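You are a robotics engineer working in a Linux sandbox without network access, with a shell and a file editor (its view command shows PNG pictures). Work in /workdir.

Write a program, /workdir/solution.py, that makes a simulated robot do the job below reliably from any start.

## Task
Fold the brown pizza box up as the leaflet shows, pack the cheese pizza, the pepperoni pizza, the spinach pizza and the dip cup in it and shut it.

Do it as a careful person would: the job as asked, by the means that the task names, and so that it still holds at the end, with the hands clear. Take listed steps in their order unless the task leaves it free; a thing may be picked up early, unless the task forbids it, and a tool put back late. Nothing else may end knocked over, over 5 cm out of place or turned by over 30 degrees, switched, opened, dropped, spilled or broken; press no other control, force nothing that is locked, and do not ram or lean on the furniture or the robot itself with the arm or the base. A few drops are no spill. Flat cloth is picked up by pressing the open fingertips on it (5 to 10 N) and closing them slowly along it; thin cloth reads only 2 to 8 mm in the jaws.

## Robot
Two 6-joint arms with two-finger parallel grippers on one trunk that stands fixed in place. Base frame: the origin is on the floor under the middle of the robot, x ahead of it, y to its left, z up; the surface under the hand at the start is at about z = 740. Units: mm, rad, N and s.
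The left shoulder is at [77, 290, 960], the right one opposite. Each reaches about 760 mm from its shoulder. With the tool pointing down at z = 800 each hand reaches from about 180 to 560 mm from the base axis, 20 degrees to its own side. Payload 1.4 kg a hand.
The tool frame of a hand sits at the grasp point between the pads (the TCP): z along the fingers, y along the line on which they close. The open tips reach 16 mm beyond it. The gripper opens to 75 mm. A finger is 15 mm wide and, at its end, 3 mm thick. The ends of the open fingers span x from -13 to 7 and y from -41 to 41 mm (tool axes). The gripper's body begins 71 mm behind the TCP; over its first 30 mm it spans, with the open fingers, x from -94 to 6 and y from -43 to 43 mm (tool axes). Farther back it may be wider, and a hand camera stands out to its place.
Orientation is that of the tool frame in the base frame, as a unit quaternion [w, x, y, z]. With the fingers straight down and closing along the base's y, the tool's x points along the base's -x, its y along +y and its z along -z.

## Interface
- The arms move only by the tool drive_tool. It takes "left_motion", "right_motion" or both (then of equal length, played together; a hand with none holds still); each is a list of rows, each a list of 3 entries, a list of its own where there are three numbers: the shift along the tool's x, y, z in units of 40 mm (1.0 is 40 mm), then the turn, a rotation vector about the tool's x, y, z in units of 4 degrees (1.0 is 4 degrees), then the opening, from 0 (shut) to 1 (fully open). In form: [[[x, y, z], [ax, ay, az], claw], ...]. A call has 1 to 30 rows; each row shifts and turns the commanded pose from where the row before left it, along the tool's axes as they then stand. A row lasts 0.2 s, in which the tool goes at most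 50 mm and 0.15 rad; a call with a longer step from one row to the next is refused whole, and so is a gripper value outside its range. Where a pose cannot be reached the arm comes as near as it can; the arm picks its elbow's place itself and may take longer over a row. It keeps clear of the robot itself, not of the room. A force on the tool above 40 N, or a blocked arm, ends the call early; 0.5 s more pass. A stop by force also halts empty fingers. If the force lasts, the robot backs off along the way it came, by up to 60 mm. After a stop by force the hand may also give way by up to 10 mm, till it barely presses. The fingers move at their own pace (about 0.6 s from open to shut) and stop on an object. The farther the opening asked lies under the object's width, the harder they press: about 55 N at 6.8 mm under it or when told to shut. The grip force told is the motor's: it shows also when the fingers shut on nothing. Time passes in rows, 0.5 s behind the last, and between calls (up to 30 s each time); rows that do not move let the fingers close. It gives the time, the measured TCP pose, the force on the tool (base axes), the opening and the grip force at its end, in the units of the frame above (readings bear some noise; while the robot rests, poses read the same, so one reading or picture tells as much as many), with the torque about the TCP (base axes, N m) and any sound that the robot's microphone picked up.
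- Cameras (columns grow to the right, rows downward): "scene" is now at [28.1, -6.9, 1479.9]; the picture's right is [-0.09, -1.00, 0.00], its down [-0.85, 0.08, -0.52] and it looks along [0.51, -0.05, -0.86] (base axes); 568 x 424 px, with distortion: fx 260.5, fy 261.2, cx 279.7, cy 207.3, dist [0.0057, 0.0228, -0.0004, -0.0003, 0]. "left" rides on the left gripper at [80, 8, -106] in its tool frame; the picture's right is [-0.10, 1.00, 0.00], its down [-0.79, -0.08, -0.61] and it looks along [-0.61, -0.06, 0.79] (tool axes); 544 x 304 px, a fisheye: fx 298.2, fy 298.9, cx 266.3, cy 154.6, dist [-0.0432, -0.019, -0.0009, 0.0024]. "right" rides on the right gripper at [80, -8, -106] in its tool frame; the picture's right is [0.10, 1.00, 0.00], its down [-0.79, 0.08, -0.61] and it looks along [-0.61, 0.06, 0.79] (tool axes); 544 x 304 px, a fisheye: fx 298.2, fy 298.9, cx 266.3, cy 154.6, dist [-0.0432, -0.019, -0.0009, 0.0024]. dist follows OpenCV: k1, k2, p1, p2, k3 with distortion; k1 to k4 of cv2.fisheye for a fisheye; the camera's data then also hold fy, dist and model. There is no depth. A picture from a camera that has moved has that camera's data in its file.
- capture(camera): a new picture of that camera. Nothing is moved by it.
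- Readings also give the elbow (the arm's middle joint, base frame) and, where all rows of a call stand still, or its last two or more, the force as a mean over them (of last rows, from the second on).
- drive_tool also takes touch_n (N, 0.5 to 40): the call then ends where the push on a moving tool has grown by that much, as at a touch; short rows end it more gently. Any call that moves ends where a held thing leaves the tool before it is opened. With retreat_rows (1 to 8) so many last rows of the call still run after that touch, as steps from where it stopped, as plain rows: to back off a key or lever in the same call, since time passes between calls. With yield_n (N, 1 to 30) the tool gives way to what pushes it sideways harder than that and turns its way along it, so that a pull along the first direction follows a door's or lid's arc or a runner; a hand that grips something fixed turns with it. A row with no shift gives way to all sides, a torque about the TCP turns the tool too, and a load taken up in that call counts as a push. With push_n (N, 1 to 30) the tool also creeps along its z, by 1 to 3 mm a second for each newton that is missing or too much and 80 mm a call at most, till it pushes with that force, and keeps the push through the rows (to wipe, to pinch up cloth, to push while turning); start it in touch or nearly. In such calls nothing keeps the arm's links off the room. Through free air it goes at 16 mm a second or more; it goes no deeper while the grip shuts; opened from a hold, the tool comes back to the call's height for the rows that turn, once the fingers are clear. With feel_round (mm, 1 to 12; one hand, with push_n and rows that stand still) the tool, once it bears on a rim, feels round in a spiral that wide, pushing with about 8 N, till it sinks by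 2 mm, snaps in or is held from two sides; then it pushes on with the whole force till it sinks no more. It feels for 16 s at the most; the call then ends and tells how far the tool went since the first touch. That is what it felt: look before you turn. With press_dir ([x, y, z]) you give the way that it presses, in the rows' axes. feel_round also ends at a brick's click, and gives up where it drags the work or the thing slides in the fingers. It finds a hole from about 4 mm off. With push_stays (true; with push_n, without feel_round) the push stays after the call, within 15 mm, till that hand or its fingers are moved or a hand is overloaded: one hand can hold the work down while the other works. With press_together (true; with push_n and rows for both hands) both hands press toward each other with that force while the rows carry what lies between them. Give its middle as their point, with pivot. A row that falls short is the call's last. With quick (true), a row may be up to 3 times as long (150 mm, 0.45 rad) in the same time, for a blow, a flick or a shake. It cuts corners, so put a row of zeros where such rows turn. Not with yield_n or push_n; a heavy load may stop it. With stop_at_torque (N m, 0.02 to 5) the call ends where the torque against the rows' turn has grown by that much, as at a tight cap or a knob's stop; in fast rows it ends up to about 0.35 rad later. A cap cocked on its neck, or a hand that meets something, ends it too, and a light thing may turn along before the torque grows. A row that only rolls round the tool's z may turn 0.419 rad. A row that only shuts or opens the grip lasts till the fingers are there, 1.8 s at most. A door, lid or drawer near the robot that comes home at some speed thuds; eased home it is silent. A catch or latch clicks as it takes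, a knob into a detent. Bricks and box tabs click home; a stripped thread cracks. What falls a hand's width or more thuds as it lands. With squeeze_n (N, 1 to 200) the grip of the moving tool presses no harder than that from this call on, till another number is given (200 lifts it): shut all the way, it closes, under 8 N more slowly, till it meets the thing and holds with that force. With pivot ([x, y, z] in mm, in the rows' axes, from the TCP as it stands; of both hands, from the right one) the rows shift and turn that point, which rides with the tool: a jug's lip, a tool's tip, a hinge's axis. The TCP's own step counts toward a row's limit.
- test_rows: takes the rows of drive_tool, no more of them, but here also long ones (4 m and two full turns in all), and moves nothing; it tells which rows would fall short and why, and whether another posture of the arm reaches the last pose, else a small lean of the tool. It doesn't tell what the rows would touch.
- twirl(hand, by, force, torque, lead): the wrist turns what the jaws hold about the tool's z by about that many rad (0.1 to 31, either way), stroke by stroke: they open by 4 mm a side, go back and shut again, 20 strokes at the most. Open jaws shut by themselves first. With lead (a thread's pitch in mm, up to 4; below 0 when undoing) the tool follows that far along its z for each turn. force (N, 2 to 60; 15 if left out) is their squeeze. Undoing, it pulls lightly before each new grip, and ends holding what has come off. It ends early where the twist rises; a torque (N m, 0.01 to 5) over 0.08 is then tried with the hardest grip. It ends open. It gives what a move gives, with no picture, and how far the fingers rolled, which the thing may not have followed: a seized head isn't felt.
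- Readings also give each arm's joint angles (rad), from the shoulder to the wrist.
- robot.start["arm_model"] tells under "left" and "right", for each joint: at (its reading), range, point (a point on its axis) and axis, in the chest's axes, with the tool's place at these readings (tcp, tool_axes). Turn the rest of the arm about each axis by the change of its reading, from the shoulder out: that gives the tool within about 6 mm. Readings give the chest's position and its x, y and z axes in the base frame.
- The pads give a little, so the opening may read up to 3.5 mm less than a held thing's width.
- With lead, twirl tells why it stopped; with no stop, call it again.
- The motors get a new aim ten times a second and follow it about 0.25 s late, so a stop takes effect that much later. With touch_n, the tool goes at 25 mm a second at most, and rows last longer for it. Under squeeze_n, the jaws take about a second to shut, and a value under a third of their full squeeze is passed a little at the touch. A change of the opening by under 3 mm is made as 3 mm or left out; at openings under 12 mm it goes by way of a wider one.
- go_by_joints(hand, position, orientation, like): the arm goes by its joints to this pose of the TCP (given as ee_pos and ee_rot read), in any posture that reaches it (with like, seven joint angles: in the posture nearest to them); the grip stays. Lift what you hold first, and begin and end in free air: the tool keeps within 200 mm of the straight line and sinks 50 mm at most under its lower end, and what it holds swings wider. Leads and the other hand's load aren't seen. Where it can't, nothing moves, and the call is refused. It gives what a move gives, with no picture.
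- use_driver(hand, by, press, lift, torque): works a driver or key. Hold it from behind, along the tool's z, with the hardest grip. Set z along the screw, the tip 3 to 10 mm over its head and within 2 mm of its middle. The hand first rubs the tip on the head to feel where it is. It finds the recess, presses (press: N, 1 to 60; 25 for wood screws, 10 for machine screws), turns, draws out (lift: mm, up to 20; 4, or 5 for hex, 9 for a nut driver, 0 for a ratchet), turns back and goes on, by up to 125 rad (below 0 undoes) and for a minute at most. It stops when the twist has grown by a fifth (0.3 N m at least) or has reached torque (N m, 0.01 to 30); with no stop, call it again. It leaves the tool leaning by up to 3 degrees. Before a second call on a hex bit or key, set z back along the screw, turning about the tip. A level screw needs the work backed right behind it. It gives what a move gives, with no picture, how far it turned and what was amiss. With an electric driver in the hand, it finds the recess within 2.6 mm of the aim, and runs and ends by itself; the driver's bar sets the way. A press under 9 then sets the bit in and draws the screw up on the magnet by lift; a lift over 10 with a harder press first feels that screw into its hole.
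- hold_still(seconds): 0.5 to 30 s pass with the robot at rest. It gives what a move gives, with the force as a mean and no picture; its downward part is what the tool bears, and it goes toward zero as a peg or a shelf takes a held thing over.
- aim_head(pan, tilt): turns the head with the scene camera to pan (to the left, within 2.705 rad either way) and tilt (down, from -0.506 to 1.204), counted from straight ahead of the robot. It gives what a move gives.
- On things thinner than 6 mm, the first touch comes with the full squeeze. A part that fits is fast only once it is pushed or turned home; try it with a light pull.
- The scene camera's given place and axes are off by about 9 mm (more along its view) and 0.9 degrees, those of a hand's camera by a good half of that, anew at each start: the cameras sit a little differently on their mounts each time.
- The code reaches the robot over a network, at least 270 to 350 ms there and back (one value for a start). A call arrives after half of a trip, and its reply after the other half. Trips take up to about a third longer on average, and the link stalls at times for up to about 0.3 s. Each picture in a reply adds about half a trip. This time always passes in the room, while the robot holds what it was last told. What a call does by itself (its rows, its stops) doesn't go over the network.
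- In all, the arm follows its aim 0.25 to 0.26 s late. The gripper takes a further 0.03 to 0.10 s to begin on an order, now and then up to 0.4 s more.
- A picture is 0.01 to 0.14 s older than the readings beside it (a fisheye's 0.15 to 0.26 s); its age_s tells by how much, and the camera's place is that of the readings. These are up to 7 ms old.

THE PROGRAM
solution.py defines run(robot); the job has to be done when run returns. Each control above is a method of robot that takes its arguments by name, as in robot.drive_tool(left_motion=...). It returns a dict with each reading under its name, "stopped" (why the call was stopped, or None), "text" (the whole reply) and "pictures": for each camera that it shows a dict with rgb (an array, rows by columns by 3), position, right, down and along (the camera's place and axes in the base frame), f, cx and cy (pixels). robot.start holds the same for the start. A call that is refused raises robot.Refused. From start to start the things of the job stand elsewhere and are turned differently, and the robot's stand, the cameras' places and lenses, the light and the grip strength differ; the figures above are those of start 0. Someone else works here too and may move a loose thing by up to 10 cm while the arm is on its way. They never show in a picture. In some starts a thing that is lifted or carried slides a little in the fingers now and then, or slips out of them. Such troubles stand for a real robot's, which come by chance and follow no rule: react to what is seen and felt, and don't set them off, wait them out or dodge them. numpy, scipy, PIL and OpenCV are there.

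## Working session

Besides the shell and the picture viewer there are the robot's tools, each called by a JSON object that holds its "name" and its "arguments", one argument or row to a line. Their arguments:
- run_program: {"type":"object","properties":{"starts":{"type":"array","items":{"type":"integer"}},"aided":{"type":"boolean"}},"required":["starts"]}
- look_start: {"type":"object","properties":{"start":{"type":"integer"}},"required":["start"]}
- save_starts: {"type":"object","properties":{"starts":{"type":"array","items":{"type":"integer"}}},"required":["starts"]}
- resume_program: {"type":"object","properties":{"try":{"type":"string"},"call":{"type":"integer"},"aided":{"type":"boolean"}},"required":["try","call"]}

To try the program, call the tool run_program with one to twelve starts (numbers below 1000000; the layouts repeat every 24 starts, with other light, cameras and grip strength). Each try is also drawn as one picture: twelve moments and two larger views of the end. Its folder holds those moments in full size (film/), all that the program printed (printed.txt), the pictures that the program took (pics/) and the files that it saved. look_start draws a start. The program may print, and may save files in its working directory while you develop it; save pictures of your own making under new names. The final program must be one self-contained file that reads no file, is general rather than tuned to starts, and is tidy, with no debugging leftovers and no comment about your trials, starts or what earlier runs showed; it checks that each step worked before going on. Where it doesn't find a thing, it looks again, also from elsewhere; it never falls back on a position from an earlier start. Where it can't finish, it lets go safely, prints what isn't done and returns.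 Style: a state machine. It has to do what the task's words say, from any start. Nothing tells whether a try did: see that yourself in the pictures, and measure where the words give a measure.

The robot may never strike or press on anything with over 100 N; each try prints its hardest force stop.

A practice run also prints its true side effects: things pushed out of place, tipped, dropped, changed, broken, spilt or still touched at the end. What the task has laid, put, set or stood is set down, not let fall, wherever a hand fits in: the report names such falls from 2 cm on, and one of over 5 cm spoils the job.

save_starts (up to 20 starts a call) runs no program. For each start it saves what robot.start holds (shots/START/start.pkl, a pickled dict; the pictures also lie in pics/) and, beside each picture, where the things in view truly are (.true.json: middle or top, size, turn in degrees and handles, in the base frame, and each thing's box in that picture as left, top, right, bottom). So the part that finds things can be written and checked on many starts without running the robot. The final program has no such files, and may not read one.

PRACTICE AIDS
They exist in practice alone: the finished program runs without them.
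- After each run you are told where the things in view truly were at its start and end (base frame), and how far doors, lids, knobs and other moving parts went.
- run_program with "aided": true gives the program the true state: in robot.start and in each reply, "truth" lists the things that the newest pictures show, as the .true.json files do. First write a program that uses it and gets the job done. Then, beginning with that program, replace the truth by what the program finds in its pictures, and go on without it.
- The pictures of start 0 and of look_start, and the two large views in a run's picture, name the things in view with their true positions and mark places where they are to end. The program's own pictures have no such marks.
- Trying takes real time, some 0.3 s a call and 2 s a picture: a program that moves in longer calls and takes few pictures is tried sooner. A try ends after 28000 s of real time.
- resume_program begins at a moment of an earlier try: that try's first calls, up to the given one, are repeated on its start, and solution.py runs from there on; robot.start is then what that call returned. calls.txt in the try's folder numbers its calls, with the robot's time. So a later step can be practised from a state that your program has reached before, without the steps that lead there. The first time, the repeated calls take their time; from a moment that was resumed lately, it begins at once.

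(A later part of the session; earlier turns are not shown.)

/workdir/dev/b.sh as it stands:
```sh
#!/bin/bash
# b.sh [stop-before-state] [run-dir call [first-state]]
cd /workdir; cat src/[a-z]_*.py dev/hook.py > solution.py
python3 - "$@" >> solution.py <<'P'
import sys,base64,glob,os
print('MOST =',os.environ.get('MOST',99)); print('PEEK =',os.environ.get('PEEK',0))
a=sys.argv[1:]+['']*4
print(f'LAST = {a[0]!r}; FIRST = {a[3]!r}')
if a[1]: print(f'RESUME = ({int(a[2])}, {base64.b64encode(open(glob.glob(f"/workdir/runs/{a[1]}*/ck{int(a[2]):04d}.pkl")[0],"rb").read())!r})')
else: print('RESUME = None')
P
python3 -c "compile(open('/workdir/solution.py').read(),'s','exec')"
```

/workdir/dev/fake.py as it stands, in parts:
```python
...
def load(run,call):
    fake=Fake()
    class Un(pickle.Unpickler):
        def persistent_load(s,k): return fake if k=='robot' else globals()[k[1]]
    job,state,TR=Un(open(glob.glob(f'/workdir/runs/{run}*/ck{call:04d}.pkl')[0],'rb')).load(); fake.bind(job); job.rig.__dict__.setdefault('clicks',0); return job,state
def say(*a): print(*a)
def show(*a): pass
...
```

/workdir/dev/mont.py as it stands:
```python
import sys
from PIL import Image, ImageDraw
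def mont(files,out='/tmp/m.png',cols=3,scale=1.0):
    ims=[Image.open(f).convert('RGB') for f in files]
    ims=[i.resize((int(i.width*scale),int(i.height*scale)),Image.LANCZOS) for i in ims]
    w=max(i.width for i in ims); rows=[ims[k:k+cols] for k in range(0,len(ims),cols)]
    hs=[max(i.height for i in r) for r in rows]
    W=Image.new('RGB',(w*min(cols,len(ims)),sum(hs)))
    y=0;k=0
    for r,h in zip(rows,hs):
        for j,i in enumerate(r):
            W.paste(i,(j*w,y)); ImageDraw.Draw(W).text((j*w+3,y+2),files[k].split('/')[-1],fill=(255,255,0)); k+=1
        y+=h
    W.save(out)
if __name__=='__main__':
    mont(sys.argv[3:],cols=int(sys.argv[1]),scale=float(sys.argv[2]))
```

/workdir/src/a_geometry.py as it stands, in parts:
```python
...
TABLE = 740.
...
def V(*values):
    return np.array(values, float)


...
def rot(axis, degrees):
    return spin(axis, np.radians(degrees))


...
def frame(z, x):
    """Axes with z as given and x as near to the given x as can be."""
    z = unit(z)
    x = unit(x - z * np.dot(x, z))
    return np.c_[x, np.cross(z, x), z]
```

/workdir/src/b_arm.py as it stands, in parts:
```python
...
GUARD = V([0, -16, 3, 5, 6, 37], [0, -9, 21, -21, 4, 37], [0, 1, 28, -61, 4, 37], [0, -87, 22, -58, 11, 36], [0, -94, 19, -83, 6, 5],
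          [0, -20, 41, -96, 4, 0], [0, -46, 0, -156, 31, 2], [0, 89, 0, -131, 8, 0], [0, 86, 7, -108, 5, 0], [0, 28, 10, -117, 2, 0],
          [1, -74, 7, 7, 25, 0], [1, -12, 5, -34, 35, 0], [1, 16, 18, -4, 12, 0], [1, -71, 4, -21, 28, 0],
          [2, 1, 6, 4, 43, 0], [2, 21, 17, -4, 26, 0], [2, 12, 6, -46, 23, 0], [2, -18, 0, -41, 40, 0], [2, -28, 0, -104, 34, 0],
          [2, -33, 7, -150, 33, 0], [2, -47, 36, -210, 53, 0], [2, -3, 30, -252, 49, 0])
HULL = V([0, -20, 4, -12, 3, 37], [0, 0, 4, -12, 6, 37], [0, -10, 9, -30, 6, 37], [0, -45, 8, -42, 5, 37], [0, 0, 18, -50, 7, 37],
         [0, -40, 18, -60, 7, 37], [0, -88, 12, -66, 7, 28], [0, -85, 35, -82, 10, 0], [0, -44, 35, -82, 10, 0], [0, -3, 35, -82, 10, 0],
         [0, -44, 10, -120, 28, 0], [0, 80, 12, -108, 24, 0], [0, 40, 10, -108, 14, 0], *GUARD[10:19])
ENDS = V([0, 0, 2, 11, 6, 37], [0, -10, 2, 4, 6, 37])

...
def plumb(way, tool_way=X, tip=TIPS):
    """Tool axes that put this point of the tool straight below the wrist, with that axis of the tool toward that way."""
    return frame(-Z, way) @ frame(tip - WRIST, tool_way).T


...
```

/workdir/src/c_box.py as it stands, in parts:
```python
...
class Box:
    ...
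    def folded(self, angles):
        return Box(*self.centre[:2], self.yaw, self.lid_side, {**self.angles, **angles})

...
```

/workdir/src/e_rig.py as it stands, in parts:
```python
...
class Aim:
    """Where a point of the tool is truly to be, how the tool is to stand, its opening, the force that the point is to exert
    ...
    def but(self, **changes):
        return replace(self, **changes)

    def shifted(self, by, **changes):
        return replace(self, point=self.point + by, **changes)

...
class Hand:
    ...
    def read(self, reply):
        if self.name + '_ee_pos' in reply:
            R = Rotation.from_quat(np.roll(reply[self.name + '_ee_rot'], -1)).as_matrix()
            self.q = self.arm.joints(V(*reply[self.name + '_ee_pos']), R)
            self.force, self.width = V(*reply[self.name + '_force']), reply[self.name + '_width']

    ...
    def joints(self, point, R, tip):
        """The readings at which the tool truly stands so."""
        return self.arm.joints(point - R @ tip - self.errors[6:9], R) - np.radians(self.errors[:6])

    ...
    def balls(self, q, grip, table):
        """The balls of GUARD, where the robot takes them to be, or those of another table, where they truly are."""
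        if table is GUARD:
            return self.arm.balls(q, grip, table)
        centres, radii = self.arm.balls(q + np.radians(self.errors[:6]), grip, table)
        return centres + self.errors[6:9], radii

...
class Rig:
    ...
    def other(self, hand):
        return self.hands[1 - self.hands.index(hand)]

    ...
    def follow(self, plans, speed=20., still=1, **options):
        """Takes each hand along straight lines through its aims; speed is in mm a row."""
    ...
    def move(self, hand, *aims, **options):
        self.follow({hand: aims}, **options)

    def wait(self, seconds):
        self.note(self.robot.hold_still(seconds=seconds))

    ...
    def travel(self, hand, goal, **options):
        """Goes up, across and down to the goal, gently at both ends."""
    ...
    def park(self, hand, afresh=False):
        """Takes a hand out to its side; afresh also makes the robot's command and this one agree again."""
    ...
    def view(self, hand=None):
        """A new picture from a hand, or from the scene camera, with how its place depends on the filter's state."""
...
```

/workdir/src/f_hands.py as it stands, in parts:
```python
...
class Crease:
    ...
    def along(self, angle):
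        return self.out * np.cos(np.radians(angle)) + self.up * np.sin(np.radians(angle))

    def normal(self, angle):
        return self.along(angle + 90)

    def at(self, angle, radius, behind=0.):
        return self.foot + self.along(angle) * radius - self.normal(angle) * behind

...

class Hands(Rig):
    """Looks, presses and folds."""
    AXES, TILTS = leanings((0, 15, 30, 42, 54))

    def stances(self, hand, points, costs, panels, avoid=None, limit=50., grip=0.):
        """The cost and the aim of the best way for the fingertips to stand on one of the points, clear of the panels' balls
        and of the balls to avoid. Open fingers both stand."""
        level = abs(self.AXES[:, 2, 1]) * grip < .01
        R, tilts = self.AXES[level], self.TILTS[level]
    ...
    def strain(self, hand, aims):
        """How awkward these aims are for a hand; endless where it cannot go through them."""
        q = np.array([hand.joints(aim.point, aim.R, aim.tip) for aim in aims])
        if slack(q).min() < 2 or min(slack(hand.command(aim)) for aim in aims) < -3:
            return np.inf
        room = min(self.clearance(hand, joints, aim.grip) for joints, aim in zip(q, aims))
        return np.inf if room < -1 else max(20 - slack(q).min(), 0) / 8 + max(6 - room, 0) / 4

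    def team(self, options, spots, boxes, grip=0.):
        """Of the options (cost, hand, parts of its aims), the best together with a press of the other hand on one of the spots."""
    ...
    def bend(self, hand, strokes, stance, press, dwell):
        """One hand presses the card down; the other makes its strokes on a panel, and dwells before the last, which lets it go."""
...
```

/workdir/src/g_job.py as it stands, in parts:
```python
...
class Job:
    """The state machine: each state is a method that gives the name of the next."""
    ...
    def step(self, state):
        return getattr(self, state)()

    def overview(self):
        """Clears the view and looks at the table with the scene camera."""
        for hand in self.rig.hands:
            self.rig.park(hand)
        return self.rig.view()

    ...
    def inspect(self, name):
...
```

```bash
cd /workdir; python3 - <<'P'
s=open('src/f_hands.py').read()
s=s.replace('''class Hands(Rig):''','''class Lid(Crease):
    """The back wall and the lid, which rise together. The slope is the sum of their two creases."""
    LENGTH = 183.3

    def __init__(self, box, x):
        super().__init__(box, 'back wall', V(x, 144.4, 0))
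        self.slope = self.rest + box.angles['lid']

    def touch(self, wall, slope, radius, behind=1.5):
        return self.at(wall, self.width) + radius * self.along(slope) - behind * self.normal(slope)

    def lift(self, sign, lean, end):
        """Strokes by which the outer finger of the open hand takes the lid up by its end, at first by friction."""
        tip = V(4, 37.5 * sign, 16)

        def aim(slope, push, shift=0 * Z):
            point = self.touch(np.interp(slope, (0, 30, 125), (0, 20, 72)), slope, self.LENGTH + 1.5 * (slope < 60), 0)
            under = np.interp(slope, (0, 50, 80), (1.5, 1.5 + 4 * (self.slope > 5), 24))
            point = point - under * (Z if slope < 90 else self.along(slope))
            force = -push * self.out + np.interp(slope, (0, 3, 30), (-7, -1.5, 1)) * Z
            return Aim(point + shift, rot(self.out, lean) @ plumb(self.out, sign * Y, tip), 1., tip, force)

        start = max(self.slope, 0)
        arc = [aim(slope, np.interp(slope, (20, 70), (4.5, 1.5))) for slope in np.arange(end, start + 1, -5)[::-1]]
        back = [aim(slope, 0) for slope in np.linspace(end, .6 * end - 25, 7)]
        return [[aim(start, 0, 10 * self.out)], [aim(start, 4.5)], arc[:5], arc[5:12], arc[12:], back + [back[-1].shifted(15 * self.out + 45 * Z)]]

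    def shut(self, sign, lean):
        """Strokes by which the shut fingers push the lid over: near its crease at first, which brings the back wall upright
        before the wings get to the ears, and then out toward its end."""
        def aim(slope, off=0.):
            wall = np.interp(slope, (self.slope, 115), (self.rest, 90))
            radius = np.interp(slope, (125, 150, 178), (55, 80, 150))
            tilt = np.interp(slope, (75, 150, 175), (62, 25, 5))
            R = rot(self.out, lean) @ rot(np.cross(Z, self.out), tilt) @ plumb(self.out, sign * Y)
            force = self.normal(slope) * np.interp(slope, (self.slope, 115, 180), (0, 170, 230)) / radius
            return Aim(self.touch(wall, slope, radius, 3) + off * self.out, R, force=force)

        marks = self.slope, 95, 115, 130, 145, 160, 170, 180
        return [[aim(self.slope, 130)], [aim(self.slope, 15)], *([aim(slope) for slope in np.linspace(a, b, 5)[1:]] for a, b in zip(marks, marks[1:]))]


class Hands(Rig):''')
open('src/f_hands.py','w').write(s)
s=open('src/g_job.py').read()
s=s.rstrip()+'''

    def lid(self):
        rig = self.rig
        options = [(abs(lean) / 12, hand, Lid(rig.box, 0).lift(sign, lean, 120)) for hand in rig.hands for lean in (0, -14, 14) for sign in (1, -1)]
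        spots = [(x, y) for x in (-20, 0, 20) for y in (-40, -20, 0)]
        boxes = [rig.box.folded({'back wall': a, 'lid': b}) for a, b in ((55, 35), (70, 50))]
        rig.bend(*rig.team(options, spots, boxes, grip=.8), press=15, dwell=5)
        rig.box.angles.update({'back wall': 37, 'lid': 25})
        self.inspect('lid')
        return 'shut'

    def shut(self):
        rig = self.rig
        box = rig.box
        pusher, stop = rig.hands[::box.lid_side]
        lid = Lid(box, 0)
        strokes = min((lid.shut(sign, lean) for sign in (1, -1) for lean in (0, -12, 12)), key=lambda parts: rig.strain(pusher, sum(parts, [])))
        stance = min((Aim(box.at(0, -101, 36), frame(rot(np.cross(lid.out, Z), tilt) @ -Z, way * Z), .9) for tilt in (35, 50) for way in (1, -1)), key=lambda aim: rig.strain(stop, [aim]))
        say(rig.strain(pusher, sum(strokes, [])), rig.strain(stop, [stance]), stance.R.round(2).tolist(), strokes[0][0].R.round(2).tolist())
        rig.travel(stop, stance.shifted(-20 * lid.out))
        rig.move(stop, stance, speed=5)
        rig.travel(pusher, strokes[0][0])
        for stroke in strokes[1:]:
            rig.follow({pusher: stroke, stop: [stance.but(force=-aim.force * [1, 1, 0]) for aim in stroke]}, speed=8)
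            rig.view(stop); show('stroke')
        for force in (6, 12, 20):
            rig.move(pusher, pusher.aim.but(force=-force * Z), still=3)
            rig.view(stop); show('press')
        rig.move(stop, stance.shifted(-20 * lid.out))
        rig.wait(3)
        rig.move(pusher, pusher.aim.but(force=0 * Z), pusher.aim.shifted(30 * Z, force=0 * Z), speed=4)
        rig.view(stop); show('let go')
        rig.wait(5)
        rig.view(stop); show('let go')
        self.overview(); show('end')
'''
open('src/g_job.py','w').write(s)
P
cat > /tmp/t.py <<'P'
exec(open('/workdir/dev/fake.py').read())
job,state=load('061',530)
def insp(self,name):
    for h in self.rig.hands: self.rig.park(h)
Job.inspect=insp
while state:
    t=time.time(); state=job.step(state); print(state,job.rig.robot.t,time.time()-t)
P
python3 /tmp/t.py
```

```text
team 6.2 left [  0.  339.2   0. ] [0.26, -0.18, -0.95] holder [ 20. -40.   3.] [-0.0, 0.47, -0.88]
shut 72.05 1.2778208255767822
0.0 0.0 [[-0.01, 1.0, -0.01], [0.82, 0.02, 0.57], [0.57, 0.0, -0.82]] [[-0.92, 0.18, 0.35], [-0.23, 0.47, -0.85], [-0.31, -0.86, -0.39]]
   guard 35 1 8
   guard 35 2 8
   guard 35 3 8
   guard 35 4 8
   guard 36 0 4
   guard 36 1 0
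   guard 36 2 0
   guard 36 3 0
   guard 36 4 0
None 133.14999999999998 0.6434714794158936
```

```bash
cd /workdir; sed -i 's/(55, 80, 150))/(55, 80, 120))/; s/(62, 25, 5))/(62, 25, 15))/' src/f_hands.py; sed -i 's/for tilt in (35, 50) for way in (1, -1))/for tilt in (52,) for way in (1,))/' src/g_job.py; python3 /tmp/t.py; PEEK=1 dev/b.sh "" 061 530
```

```text
team 6.2 left [  0.  339.2   0. ] [0.26, -0.18, -0.95] holder [ 20. -40.   3.] [-0.0, 0.47, -0.88]
shut 72.05 1.306323766708374
0.0 0.0 [[-0.01, 1.0, -0.01], [0.62, 0.02, 0.79], [0.79, -0.0, -0.62]] [[-0.97, -0.01, 0.26], [-0.23, 0.47, -0.85], [-0.12, -0.88, -0.46]]
None 131.94999999999996 0.6728265285491943
```

{"name": "resume_program", "arguments": {
  "try": "061_start4",
  "call": 530,
  "aided": true
}}

```text
start 4: the program ran to its end; ended at 1374 s after 3 calls; force stops 1, the hardest at 42 N; side effects: pizza box roll is still touched; picture: runs/062_start4/film.png
truly, at the start (base frame, mm): brown pizza box middle [466.0, -72.0, 741.0], turned 5.0 degrees; cheese pizza middle [469.0, 381.0, 760.0], turned -53.0 degrees; brown pizza box inside top [466.0, -70.0, 743.0], turned 5.0 degrees; pepperoni pizza middle [594.0, -483.0, 760.0], turned 113.0 degrees; spinach pizza middle [548.0, 441.0, 760.0], turned 27.0 degrees; dip cup middle [498.0, -454.0, 762.0], turned 73.0 degrees; brown pizza box left front ear middle [362.0, -204.0, 741.0], turned to -0.0 degrees (shut 90.0, open 0.0); brown pizza box left side middle [351.0, -82.0, 741.0], turned to 0.0 degrees (shut 90.0, open 0.0); brown pizza box front wall middle [477.0, -192.0, 741.0], turned to -0.0 degrees (shut 90.0, open 0.0); brown pizza box wall top middle [479.0, -219.0, 741.0], turned to -0.0 degrees (shut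 90.0, open 0.0); brown pizza box inner wall middle [482.0, -246.0, 741.0], turned to 0.0 degrees (shut 90.0, open 0.0); brown pizza box left back ear middle [340.0, 37.0, 741.0], turned to 0.0 degrees (shut 90.0, open 0.0); brown pizza box right front ear middle [592.0, -183.0, 741.0], turned to -0.0 degrees (shut 90.0, open 0.0); brown pizza box back wall middle [454.0, 49.0, 741.0], turned to -0.0 degrees (shut 90.0, open 0.0); brown pizza box right side middle [581.0, -61.0, 741.0], turned to 0.0 degrees (shut 90.0, open 0.0); brown pizza box lid flap middle [433.0, 274.0, 741.0], turned to 0.0 degrees (shut 90.0, open 0.0)
truly, at the end (base frame, mm): brown pizza box middle [401.0, -88.0, 741.0], turned 1.0 degrees; cheese pizza middle [469.0, 381.0, 760.0], turned -53.0 degrees; brown pizza box inside top [401.0, -86.0, 743.0], turned 1.0 degrees; pepperoni pizza middle [594.0, -483.0, 760.0], turned 113.0 degrees; spinach pizza middle [548.0, 441.0, 760.0], turned 27.0 degrees; dip cup middle [498.0, -454.0, 762.0], turned 73.0 degrees; brown pizza box wall top middle [403.0, -180.0, 789.0], turned to 93.9 degrees (shut 90.0, open 0.0); brown pizza box inner wall middle [403.0, -177.0, 765.0], turned to 85.3 degrees (shut 90.0, open 0.0); brown pizza box front wall middle [403.0, -184.0, 766.0], turned to 90.5 degrees (shut 90.0, open 0.0); brown pizza box right front ear middle [465.0, -180.0, 766.0], turned to 90.1 degrees (shut 90.0, open 0.0); brown pizza box right side middle [492.0, -86.0, 766.0], turned to 89.7 degrees (shut 90.0, open 0.0); brown pizza box left side middle [309.0, -90.0, 766.0], turned to 89.7 degrees (shut 90.0, open 0.0); brown pizza box right back ear middle [463.0, 9.0, 766.0], turned to 84.5 degrees (shut 90.0, open 0.0); brown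 pizza box left back ear middle [334.0, 4.0, 766.0], turned to 89.4 degrees (shut 90.0, open 0.0); brown pizza box back wall middle [398.0, 33.0, 741.0], turned to -0.0 degrees (shut 90.0, open 0.0); brown pizza box lid middle [396.0, 148.0, 741.0], turned to 0.0 degrees (shut 90.0, open 0.0)
truly, parts that move: brown pizza box left front ear turns from 90 (shut) to 0 (open) degrees: -0 at the start, -0 to -0 on the way, -0 at the end; brown pizza box left side turns from 90 (shut) to 0 (open) degrees: 0 at the start, 0 to 89.7 on the way, 89.7 at the end; brown pizza box front wall turns from 90 (shut) to 0 (open) degrees: -0 at the start, -0 to 90.6 on the way, 90.5 at the end; brown pizza box wall top turns from 90 (shut) to 0 (open) degrees: -0 at the start, -0 to 93.9 on the way, 93.9 at the end; brown pizza box inner wall turns from 90 (shut) to 0 (open) degrees: 0 at the start, 0 to 97 on the way, 85.3 at the end; brown pizza box left back ear turns from 90 (shut) to 0 (open) degrees: 0 at the start, 0 to 89.5 on the way, 89.4 at the end; brown pizza box right front ear turns from 90 (shut) to 0 (open) degrees: -0 at the start, -0 to 90.1 on the way, 90.1 at the end; brown pizza box back wall turns from 90 (shut) to 0 (open) degrees: -0 at the start, -0 to -0 on the way, -0 at the end
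#530 team 6.2 left [  0.  339.2   0. ] [0.26, -0.18, -0.95] holder [ 20. -40.   3.] [-0.0, 0.47, -0.88]
Traceback (most recent call last):
  File "solution.py", line 1389, in follow_hook
    try: _follow(self, plans, *a, **k)
         ~~~~~~~^^^^^^^^^^^^^^^^^^^^^^
  File "solution.py", line 639, in follow
    self.play(paths, still, **options)
    ~~~~~~~~~^^^^^^^^^^^^^^^^^^^^^^^^^
  File "solution.py", line 624, in play
    raise Trouble(f'a move ended early: {reply["stopped"] or reply["text"]}')
<run_path>.Trouble: a move ended early: stopped in row 3 (right hand): the force on the tool passed its limit at 42 N (the readings are from after the stop); the commanded pose is now the measured one
```

```bash
cd /workdir; cat runs/062_start4/detail.txt; ls runs/062_start4/film; cat > /tmp/t2.py <<'P'
exec(open('/workdir/dev/fake.py').read())
job,state=load('061',530); rig=job.rig
options = [(abs(lean) / 12, hand, Lid(rig.box, 0).lift(sign, lean, 120)) for hand in rig.hands for lean in (0, -14, 14) for sign in (1, -1)]
spots = [(x, y) for x in (-20, 0, 20) for y in (-40, -20, 0)]
boxes = [rig.box.folded({'back wall': a, 'lid': b}) for a, b in ((55, 35), (70, 50))]
h,parts,st=rig.team(options, spots, boxes, grip=.8); H=rig.other(h)
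print(st.R.round(2)); q=H.joints(st.point,st.R,st.tip); print(np.degrees(q), H.errors)
c,r=H.balls(q,.8,HULL); P=rig.box.balls()[0]; d=cdist(c,P); 
for k in np.argsort(d.min(1)-r)[:5]: print(k%len(HULL),HULL[k%len(HULL)],(d.min(1)-r)[k],(P[d[k].argmin()]-rig.box.centre)@rig.box.axes)
print(rig.box.angles)
P
python3 /tmp/t2.py
```

```text
#532 land r aim [ 20. -40.   8.] off [-6.  12.5 22.5] f [0. 0. 0.] load [  5.1   5.1 -17.2] F [-9.7 -6.9 30.5] w 59.7 
#533 land r aim [ 17.3 -24.6  38.5] off [0. 0. 0.] f [0. 0. 0.] load [0. 0. 0.] F [-5.  -4.  13.6] w 60.2 
00_1037s.png
01_1093s.png
02_1093s.png
03_1152s.png
04_1222s.png
05_1222s.png
06_1286s.png
07_1286s.png
08_1358s.png
09_1365s.png
10_1365s.png
11_1374s.png
team 6.2 left [  0.  339.2   0. ] [0.26, -0.18, -0.95] holder [ 20. -40.   3.] [-0.0, 0.47, -0.88]
[[ 0.   1.  -0. ]
 [ 0.9 -0.   0.5]
 [ 0.5 -0.  -0.9]]
[  7.1  42.6 112.6  19.9 -29.9  97.7] [ 0.3  0.4  0.5  0.1  2.4  0.6  0.7  1.   2.9  0.3 -0.6  0.2]
5 [  0. -40.  18. -60.   7.  37.] 7.875463644858453 [-30.3 -97.   49.4]
5 [  0. -40.  18. -60.   7.  37.] 9.463406821838586 [ 66.8 -97.   49.4]
3 [  0. -45.   8. -42.   5.  37.] 9.894678902442255 [ 63.  -96.9  37.4]
3 [  0. -45.   8. -42.   5.  37.] 10.60104897127472 [ -9.  -96.9  37.4]
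4 [  0.   0.  18. -50.   7.  37.] 12.47802093414857 [ 66.8 -90.1  50.4]
{'base': 0.0, 'front wall': 89.5, 'wall top': 82.1, 'inner wall': 97.0, 'back wall': -0.0, 'lid': 0.0, 'flap': 99.9, 'near side': 89.4, 'near front ear': 89.6, 'near back ear': 89.4, 'near tab': 0.0, 'near wing': 102.2, 'far side': 89.5, 'far front ear': 89.6, 'far back ear': 84.5, 'far tab': 0.0, 'far wing': 103.4}
```

View /workdir/runs/062_start4/film.png

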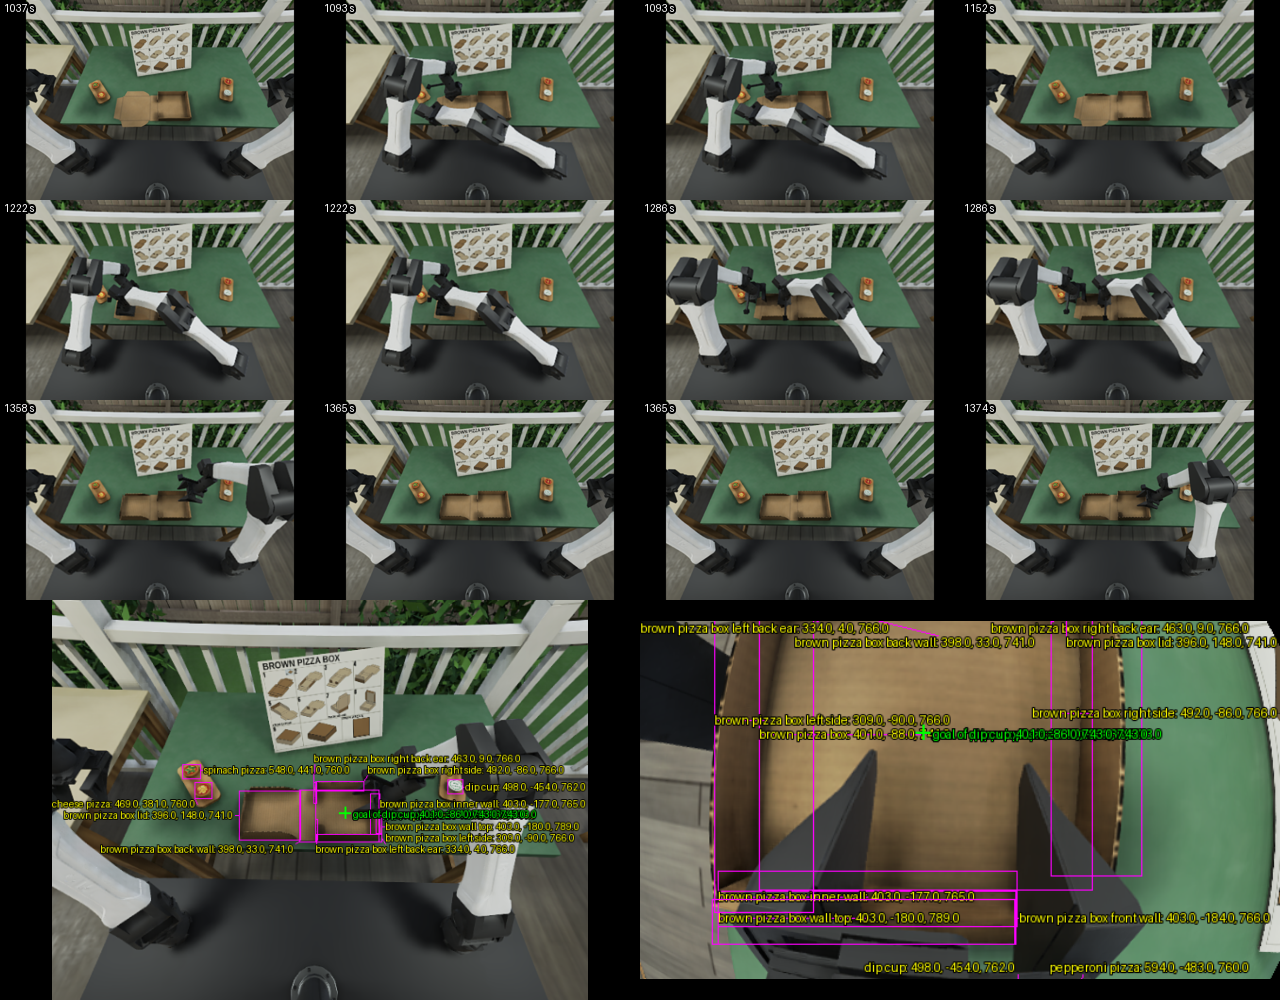

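```bash
cd /workdir; python3 - <<'P'
s=open('src/b_arm.py').read()
old=s[s.index("HULL = V("):s.index("ENDS = V(")]
new='''HULL = V([0, -20, 4, -12, 3, 37], [0, -27, 5, -22, 5, 37], [0, -36, 6, -32, 5, 37], [0, -45, 8, -42, 5, 37], [0, -56, 9, -49, 6, 37],
         [0, -67, 10, -55, 6, 35], [0, -78, 11, -61, 6, 32], [0, -88, 12, -66, 7, 28], [0, 0, 4, -12, 6, 37], [0, -1, 7, -24, 6, 37],
         [0, 0, 12, -37, 6, 37], [0, 0, 18, -50, 7, 37], [0, -2, 26, -65, 8, 20], [0, -16, 9, -30, 6, 37], [0, -22, 15, -48, 7, 37],
         [0, -40, 18, -60, 7, 37], [0, -85, 35, -82, 10, 0], [0, -64, 35, -82, 10, 0], [0, -44, 35, -82, 10, 0], [0, -23, 35, -82, 10, 0],
         [0, -3, 35, -82, 10, 0], [0, -85, 12, -82, 10, 0], [0, -3, 12, -82, 10, 0], [0, -44, 10, -120, 28, 0], [0, 80, 12, -108, 24, 0],
         [0, 40, 10, -108, 14, 0], *GUARD[10:19])
'''
s=s.replace(old,new); open('src/b_arm.py','w').write(s)
P
sed -i 's/spots = \[(x, y) for x in (-20, 0, 20) for y in (-40, -20, 0)\]/spots = [(x, y) for x in (-20, 0, 20) for y in (-50, -35, -20, 0)]/' src/g_job.py;  python3 /tmp/t.py
```

```text
team 5.5 left [  0.  339.2   0. ] [0.26, -0.18, -0.95] holder [ -0. -35.   3.] [-0.0, 0.7, -0.72]
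shut 70.8 1.7561705112457275
0.0 0.0 [[-0.01, 1.0, -0.01], [0.62, 0.02, 0.79], [0.79, -0.0, -0.62]] [[-0.97, -0.01, 0.26], [-0.23, 0.47, -0.85], [-0.12, -0.88, -0.46]]
None 130.69999999999996 0.74554443359375
```

```bash
cd /workdir; sed -i 's/for y in (-50, -35, -20, 0)\]/for y in (-20, -10, 0)]/' src/g_job.py;  python3 /tmp/t.py;  PEEK=1 dev/b.sh "" 061 530
```

```text
Traceback (most recent call last):
  File "/tmp/t.py", line 7, in <module>
    t=time.time(); state=job.step(state); print(state,job.rig.robot.t,time.time()-t)
                         ~~~~~~~~^^^^^^^
  File "<string>", line 12, in step
  File "<string>", line 164, in lid
  File "<string>", line 340, in team
Trouble: the two hands find no room
```

{"name": "resume_program", "arguments": {
  "try": "061_start4",
  "call": 530,
  "aided": true
}}

```text
start 4: the program ran to its end; ended at 1366 s after 0 calls; force stops 0; side effects: none; picture: runs/063_start4/film.png
truly, at the start (base frame, mm): brown pizza box middle [466.0, -72.0, 741.0], turned 5.0 degrees; cheese pizza middle [469.0, 381.0, 760.0], turned -53.0 degrees; brown pizza box inside top [466.0, -70.0, 743.0], turned 5.0 degrees; pepperoni pizza middle [594.0, -483.0, 760.0], turned 113.0 degrees; spinach pizza middle [548.0, 441.0, 760.0], turned 27.0 degrees; dip cup middle [498.0, -454.0, 762.0], turned 73.0 degrees; brown pizza box left front ear middle [362.0, -204.0, 741.0], turned to -0.0 degrees (shut 90.0, open 0.0); brown pizza box left side middle [351.0, -82.0, 741.0], turned to 0.0 degrees (shut 90.0, open 0.0); brown pizza box front wall middle [477.0, -192.0, 741.0], turned to -0.0 degrees (shut 90.0, open 0.0); brown pizza box wall top middle [479.0, -219.0, 741.0], turned to -0.0 degrees (shut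 90.0, open 0.0); brown pizza box inner wall middle [482.0, -246.0, 741.0], turned to 0.0 degrees (shut 90.0, open 0.0); brown pizza box left back ear middle [340.0, 37.0, 741.0], turned to 0.0 degrees (shut 90.0, open 0.0); brown pizza box right front ear middle [592.0, -183.0, 741.0], turned to -0.0 degrees (shut 90.0, open 0.0); brown pizza box back wall middle [454.0, 49.0, 741.0], turned to -0.0 degrees (shut 90.0, open 0.0); brown pizza box right side middle [581.0, -61.0, 741.0], turned to 0.0 degrees (shut 90.0, open 0.0); brown pizza box lid flap middle [433.0, 274.0, 741.0], turned to 0.0 degrees (shut 90.0, open 0.0)
truly, at the end (base frame, mm): brown pizza box middle [399.0, -89.0, 742.0], turned 1.0 degrees; cheese pizza middle [469.0, 381.0, 760.0], turned -53.0 degrees; brown pizza box inside top [399.0, -87.0, 743.0], turned 1.0 degrees; pepperoni pizza middle [594.0, -483.0, 760.0], turned 113.0 degrees; spinach pizza middle [548.0, 441.0, 760.0], turned 27.0 degrees; dip cup middle [498.0, -454.0, 762.0], turned 73.0 degrees; serving board middle [508.0, 411.0, 746.0], turned -53.0 degrees; serving board middle [546.0, -468.0, 746.0], turned 73.0 degrees; brown pizza box lid flap middle [393.0, 235.0, 761.0], turned to 99.9 degrees (shut 90.0, open 0.0); brown pizza box wall top middle [401.0, -182.0, 790.0], turned to 82.1 degrees (shut 90.0, open 0.0); brown pizza box front wall middle [402.0, -186.0, 766.0], turned to 89.5 degrees (shut 90.0, open 0.0); brown pizza box inner wall middle [401.0, -179.0, 767.0], turned to 97.0 degrees (shut 90.0, open 0.0); brown pizza box left lid wing middle [311.0, 149.0, 760.0], turned to 102.2 degrees (shut 90.0, open 0.0); brown pizza box right front ear middle [464.0, -181.0, 766.0], turned to 89.6 degrees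 (shut 90.0, open 0.0)
truly, parts that move: brown pizza box left front ear turns from 90 (shut) to 0 (open) degrees: -0 at the start, -0 to -0 on the way, -0 at the end; brown pizza box left side turns from 90 (shut) to 0 (open) degrees: 0 at the start, 0 to 0 on the way, 0 at the end; brown pizza box front wall turns from 90 (shut) to 0 (open) degrees: -0 at the start, -0 to 89.5 on the way, 89.5 at the end; brown pizza box wall top turns from 90 (shut) to 0 (open) degrees: -0 at the start, -0 to 82.1 on the way, 82.1 at the end; brown pizza box inner wall turns from 90 (shut) to 0 (open) degrees: 0 at the start, 0 to 97 on the way, 97 at the end; brown pizza box left back ear turns from 90 (shut) to 0 (open) degrees: 0 at the start, 0 to 0 on the way, 0 at the end; brown pizza box right front ear turns from 90 (shut) to 0 (open) degrees: -0 at the start, -0 to 89.6 on the way, 89.6 at the end; brown pizza box back wall turns from 90 (shut) to 0 (open) degrees: -0 at the start, -0 to -0 on the way, -0 at the end
Traceback (most recent call last):
  File "solution.py", line 1158, in step
    return getattr(self, state)()
           ~~~~~~~~~~~~~~~~~~~~^^
  File "solution.py", line 1310, in lid
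    rig.bend(*rig.team(options, spots, boxes, grip=.8), press=15, dwell=5)
              ~~~~~~~~^^^^^^^^^^^^^^^^^^^^^^^^^^^^^^^^
  File "solution.py", line 1114, in team
    raise Trouble('the two hands find no room')
<run_path>.Trouble: the two hands find no room
```

```bash
cd /workdir; sed -i 's/lift(sign, lean, 120)/lift(sign, lean, 104)/; s/((55, 35), (70, 50))\]/((45, 30), (62, 42))]/' src/g_job.py;  python3 /tmp/t.py;  PEEK=1 dev/b.sh "" 061 530
```

```text
team 3.8 left [  0.  339.2   0. ] [0.26, -0.18, -0.95] holder [ -0. -10.   3.] [-0.0, 0.7, -0.72]
shut 67.8 1.2895500659942627
0.0 0.0 [[-0.01, 1.0, -0.01], [0.62, 0.02, 0.79], [0.79, -0.0, -0.62]] [[-0.97, -0.01, 0.26], [-0.23, 0.47, -0.85], [-0.12, -0.88, -0.46]]
None 127.69999999999995 0.7178475856781006
```

{"name": "resume_program", "arguments": {
  "try": "061_start4",
  "call": 530,
  "aided": true
}}

```text
start 4: the program ran to its end; ended at 1533 s after 71 calls; force stops 0; side effects: none; picture: runs/064_start4/film.png
truly, at the start (base frame, mm): brown pizza box middle [466.0, -72.0, 741.0], turned 5.0 degrees; cheese pizza middle [469.0, 381.0, 760.0], turned -53.0 degrees; brown pizza box inside top [466.0, -70.0, 743.0], turned 5.0 degrees; pepperoni pizza middle [594.0, -483.0, 760.0], turned 113.0 degrees; spinach pizza middle [548.0, 441.0, 760.0], turned 27.0 degrees; dip cup middle [498.0, -454.0, 762.0], turned 73.0 degrees; brown pizza box left front ear middle [362.0, -204.0, 741.0], turned to -0.0 degrees (shut 90.0, open 0.0); brown pizza box left side middle [351.0, -82.0, 741.0], turned to 0.0 degrees (shut 90.0, open 0.0); brown pizza box front wall middle [477.0, -192.0, 741.0], turned to -0.0 degrees (shut 90.0, open 0.0); brown pizza box wall top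 middle [479.0, -219.0, 741.0], turned to -0.0 degrees (shut 90.0, open 0.0); brown pizza box inner wall middle [482.0, -246.0, 741.0], turned to 0.0 degrees (shut 90.0, open 0.0); brown pizza box left back ear middle [340.0, 37.0, 741.0], turned to 0.0 degrees (shut 90.0, open 0.0); brown pizza box right front ear middle [592.0, -183.0, 741.0], turned to -0.0 degrees (shut 90.0, open 0.0); brown pizza box back wall middle [454.0, 49.0, 741.0], turned to -0.0 degrees (shut 90.0, open 0.0); brown pizza box right side middle [581.0, -61.0, 741.0], turned to 0.0 degrees (shut 90.0, open 0.0); brown pizza box lid flap middle [433.0, 274.0, 741.0], turned to 0.0 degrees (shut 90.0, open 0.0)
truly, at the end (base frame, mm): brown pizza box middle [401.0, -84.0, 742.0], turned 0.0 degrees; cheese pizza middle [469.0, 381.0, 760.0], turned -53.0 degrees; brown pizza box inside top [401.0, -83.0, 744.0], turned 0.0 degrees; pepperoni pizza middle [594.0, -483.0, 760.0], turned 113.0 degrees; spinach pizza middle [548.0, 441.0, 760.0], turned 27.0 degrees; dip cup middle [498.0, -454.0, 762.0], turned 73.0 degrees; serving board middle [508.0, 411.0, 746.0], turned -53.0 degrees; serving board middle [546.0, -468.0, 746.0], turned 73.0 degrees; brown pizza box lid flap middle [399.0, 238.0, 774.0], turned to 100.5 degrees (shut 90.0, open 0.0); brown pizza box wall top middle [402.0, -178.0, 790.0], turned to 82.1 degrees (shut 90.0, open 0.0); brown pizza box left front ear middle [340.0, -179.0, 766.0], turned to 89.6 degrees (shut 90.0, open 0.0); brown pizza box front wall middle [402.0, -181.0, 766.0], turned to 89.5 degrees (shut 90.0, open 0.0); brown pizza box inner wall middle [402.0, -174.0, 767.0], turned to 97.0 degrees (shut 90.0, open 0.0); brown pizza box left lid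 wing middle [316.0, 153.0, 767.0], turned to 102.1 degrees (shut 90.0, open 0.0); brown pizza box right front ear middle [465.0, -178.0, 766.0], turned to 89.6 degrees (shut 90.0, open 0.0)
truly, parts that move: brown pizza box left front ear turns from 90 (shut) to 0 (open) degrees: -0 at the start, -0 to 89.6 on the way, 89.6 at the end; brown pizza box left side turns from 90 (shut) to 0 (open) degrees: 0 at the start, 0 to 89.4 on the way, 89.4 at the end; brown pizza box front wall turns from 90 (shut) to 0 (open) degrees: -0 at the start, -0 to 89.5 on the way, 89.5 at the end; brown pizza box wall top turns from 90 (shut) to 0 (open) degrees: -0 at the start, -0 to 82.1 on the way, 82.1 at the end; brown pizza box inner wall turns from 90 (shut) to 0 (open) degrees: 0 at the start, 0 to 97 on the way, 97 at the end; brown pizza box left back ear turns from 90 (shut) to 0 (open) degrees: 0 at the start, 0 to 89.4 on the way, 89.3 at the end; brown pizza box right front ear turns from 90 (shut) to 0 (open) degrees: -0 at the start, -0 to 89.6 on the way, 89.6 at the end; brown pizza box back wall turns from 90 (shut) to 0 (open) degrees: -0 at the start, -1.7 to -0 on the way, -1.7 at the end
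#530 team 3.8 left [  0.  339.2   0. ] [0.26, -0.18, -0.95] holder [ -0. -10.   3.] [-0.0, 0.7, -0.72]
#544 stroke TRUE [400. -88.   1.] 0 {'flap': 100, 'wall top': 82, 'front wall': 90, 'inner wall': 97, 'near wing': 102, 'far front ear': 90, 'near side': 89, 'far side': 90, 'far wing': 103}
#546 stroke TRUE [400. -88.   1.] 0 {}
#548 stroke TRUE [400. -88.   1.] 0 {'near front ear': 90, 'lid': 13}
#550 stroke TRUE [400. -88.   1.] 0 {'near back ear': 89, 'lid': 6, 'far back ear': 84}
#553 stroke TRUE [400. -88.   1.] 0 {}
#561 rest TRUE [400. -88.   1.] 0 {}
#565 rest TRUE [400. -88.   1.] 0 {}
#567 == next shut t=1461.3
#567 0.0 0.0 [[-0.01, 1.0, -0.01], [0.62, 0.02, 0.79], [0.79, -0.0, -0.62]] [[-0.97, -0.01, 0.26], [-0.23, 0.47, -0.85], [-0.12, -0.88, -0.46]]
#572 stroke TRUE [401. -89.   0.] 5 {'flap': 156}
#574 stroke TRUE [401. -85.   0.] 0 {'back wall': -2}
#576 stroke TRUE [401. -85.   0.] 0 {}
#578 stroke TRUE [401. -85.   0.] 0 {}
#580 stroke TRUE [401. -85.   0.] 0 {}
#582 stroke TRUE [401. -84.   0.] 0 {}
#584 stroke TRUE [401. -84.   0.] 0 {}
#586 stroke TRUE [401. -84.   0.] 0 {}
#588 press TRUE [401. -84.   0.] 0 {}
#590 press TRUE [401. -84.   0.] 0 {}
#592 press TRUE [401. -84.   0.] 0 {}
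#596 let go TRUE [401. -84.   0.] 0 {}
#598 let go TRUE [401. -84.   0.] 0 {}
#601 end TRUE [401. -84.   0.] 0 {'flap': 100}
#601 == next None t=1532.3
```

```bash
cd /workdir; grep 'bend l' runs/064_start4/detail.txt | head -8; python3 dev/mont.py 2 1.2 $(ls runs/064_start4/pics/*left.png | head -4)
```

```text
#543 bend l aim [ -0.1 339.2  -1. ] off [-1.2  1.8  0.2] f [ 0.  0. -7.] load [ 0.7 -0.7 -9. ] F [3.2 0.4 7.8] w 75.0 
#545 bend l aim [ -0.1 329.2  -1. ] off [-2.5  0.3  0.5] f [ 0.  -4.5 -7. ] load [  1.4  -4.8 -10.5] F [-2.3  4.1  3.2] w 75.0 
#547 bend l aim [ -0.1 311.4  87.4] off [-1.7  0.4 -0.3] f [ 0.  -4.3  0.4] load [ 1.1 -4.7  0.4] F [-0.1  5.  -2.7] w 75.0 
#549 bend l aim [ -0.1 230.5 178.7] off [ 3.  -8.   2.4] f [ 0.  -2.2  1. ] load [-0.5  0.5 -0.6] F [-4.3  3.8 -2.6] w 75.0 
#552 bend l aim [ -0.   81.6 196.7] off [ 2.  -7.6  5. ] f [ 0.  -1.5  1. ] load [ 0.6 -0.3 -4.3] F [-4.9  7.2 -3. ] w 75.0 
#556 bend l aim [ -0.1 302.1 176.7] off [ 2.8 -0.3 -0.3] f [0. 0. 1.] load [-0.6  0.1  2.1] F [ 0.5 -1.1 -2.6] w 75.0 
```

View /tmp/m.png

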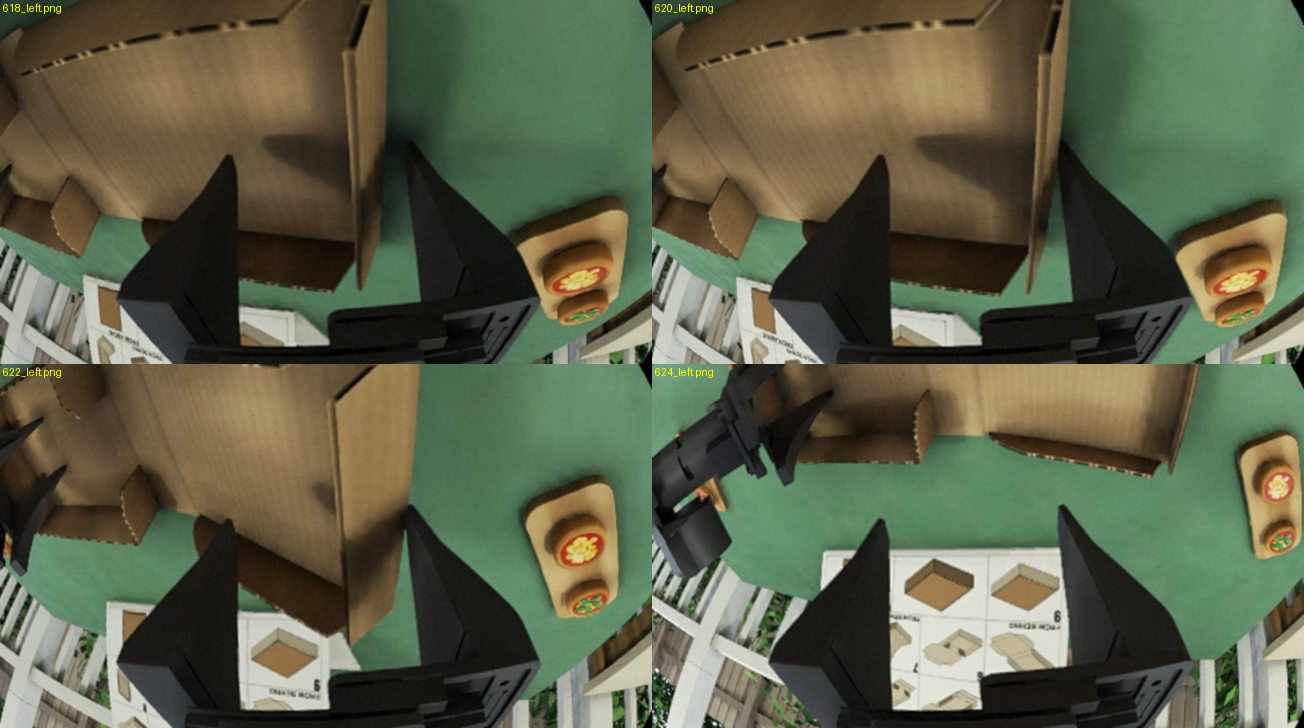

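```bash
cd /workdir; python3 - <<'P'
s=open('src/f_hands.py').read()
old=s[s.index("    def lift(self, sign, lean, end):"):s.index("class Hands(Rig):")]
new='''    def lift(self, sign, lean):
        """Strokes by which the outer finger of the open hand pries the lid's end up, so that it stays off the table,
        and the shut fingers then get under it and bring the back wall upright."""
        tip = V(4, 37.5 * sign, 16)

        def pry(slope, push, shift=0 * Z):
            point = self.touch(.3 * slope, slope, self.LENGTH + 1.5, 0) - 1.5 * Z
            return Aim(point + shift, rot(self.out, lean) @ plumb(self.out, sign * Y, tip), 1., tip, np.interp(slope, (0, 3, 30), (-7, -1, 1)) * Z - push * self.out)

        def aim(slope):
            radius, tilt = np.interp(slope, (55, 100), (163, 55)), np.interp(slope, (30, 70), (38, 62))
            under = (self.LENGTH - radius) * np.tan(np.radians(max(102 - tilt - slope, 0)))
            aim = self.push(sign, lean, np.interp(slope, (0, 70, 115), (0, 42, 90)), slope, radius, tilt, min(under, 25))
            return aim.but(point=np.maximum(aim.point, V(-np.inf, -np.inf, TABLE + 3)), force=aim.force - 1.5 * self.out)

        strokes = [[pry(0, 0, 10 * self.out)], [pry(0, 6)], [pry(slope, 6) for slope in (*range(4, 33, 4), 24, 16)] + [pry(10, 3), pry(6, 0, 12 * self.out)]]
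        start = aim(8).but(force=0 * Z)
        back = [aim(slope).but(force=0 * Z) for slope in (105, 90, 75)]
        return [*strokes * (self.slope < 4), [start.shifted(32 * self.out + 50 * Z, grip=.5), start.shifted(32 * self.out), start],
                *([aim(slope) for slope in np.linspace(a, b, 7)[1:]] for a, b in ((8, 40), (40, 80), (80, 118))), back + [back[-1].shifted(110 * self.out + 50 * Z)]]

    def push(self, sign, lean, wall, slope, radius, tilt, off=0.):
        """The aim of shut fingers that push on the lid's outside."""
        R = rot(self.out, lean) @ rot(np.cross(Z, self.out), tilt) @ plumb(self.out, sign * Y)
        force = self.normal(slope) * np.interp(slope, (self.slope, 115, 180), (0, 170, 230)) / radius
        return Aim(self.touch(wall, slope, radius, 3 + off), R, force=force)

    def shut(self, sign, lean):
        """Strokes by which the shut fingers push the lid over: near its crease at first, which brings the back wall upright
        before the wings get to the ears, and then out toward its end."""
        def aim(slope):
            return self.push(sign, lean, np.interp(slope, (self.slope, 115), (self.rest, 90)), slope,
                             np.interp(slope, (125, 150, 178), (55, 80, 120)), np.interp(slope, (75, 150, 175), (62, 25, 15)))

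        marks = self.slope, 95, 115, 130, 145, 160, 170, 180
        return [[aim(self.slope).shifted(130 * self.out)], [aim(self.slope).shifted(15 * self.out)],
                *([aim(slope) for slope in np.linspace(a, b, 5)[1:]] for a, b in zip(marks, marks[1:]))]


'''
s=s.replace(old,new); open('src/f_hands.py','w').write(s)
s=open('src/g_job.py').read()
s=s.replace("lift(sign, lean, 104)","lift(sign, lean)").replace("((45, 30), (62, 42))]","((45, 30), (90, 28))]").replace("{'back wall': 37, 'lid': 25}","{'back wall': 50, 'lid': 12}")
s=s.replace("        return 'shut'\n","        return 'shut' if rig.box.angles['back wall'] > 30 else None\n")
open('src/g_job.py','w').write(s)
P
python3 /tmp/t.py;  PEEK=1 dev/b.sh "" 061 530
```

```text
team 3.8 left [  0.  339.2   0. ] [0.26, -0.18, -0.95] holder [ -0. -10.   3.] [-0.0, 0.7, -0.72]
shut 82.3 1.7071549892425537
0.0 0.0 [[-0.01, 1.0, -0.01], [0.62, 0.02, 0.79], [0.79, -0.0, -0.62]] [[-0.97, -0.01, 0.26], [-0.23, 0.47, -0.85], [-0.12, -0.88, -0.46]]
None 142.64999999999992 0.7410764694213867
```

```bash
cd /workdir; python3 - <<'P'
s=open('src/f_hands.py').read()
s=s.replace("pry(6, 0, 12 * self.out)]]","pry(6, 0, 12 * self.out), pry(6, 0, 12 * self.out + 60 * Z)]]").replace("start.shifted(32 * self.out + 50 * Z, grip=.5)","start.shifted(36 * self.out + 75 * Z), start.shifted(36 * self.out + 75 * Z)").replace("start.shifted(32 * self.out), start]","start.shifted(36 * self.out), start]")
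open('src/f_hands.py','w').write(s)
P
python3 /tmp/t.py &&  PEEK=1 dev/b.sh "" 061 530
```

```text
team 3.8 left [  0.  339.2   0. ] [0.26, -0.18, -0.95] holder [ -0. -10.   3.] [-0.0, 0.7, -0.72]
shut 86.75 1.763047695159912
0.0 0.0 [[-0.01, 1.0, -0.01], [0.62, 0.02, 0.79], [0.79, -0.0, -0.62]] [[-0.97, -0.01, 0.26], [-0.23, 0.47, -0.85], [-0.12, -0.88, -0.46]]
None 147.09999999999994 0.7598450183868408
```

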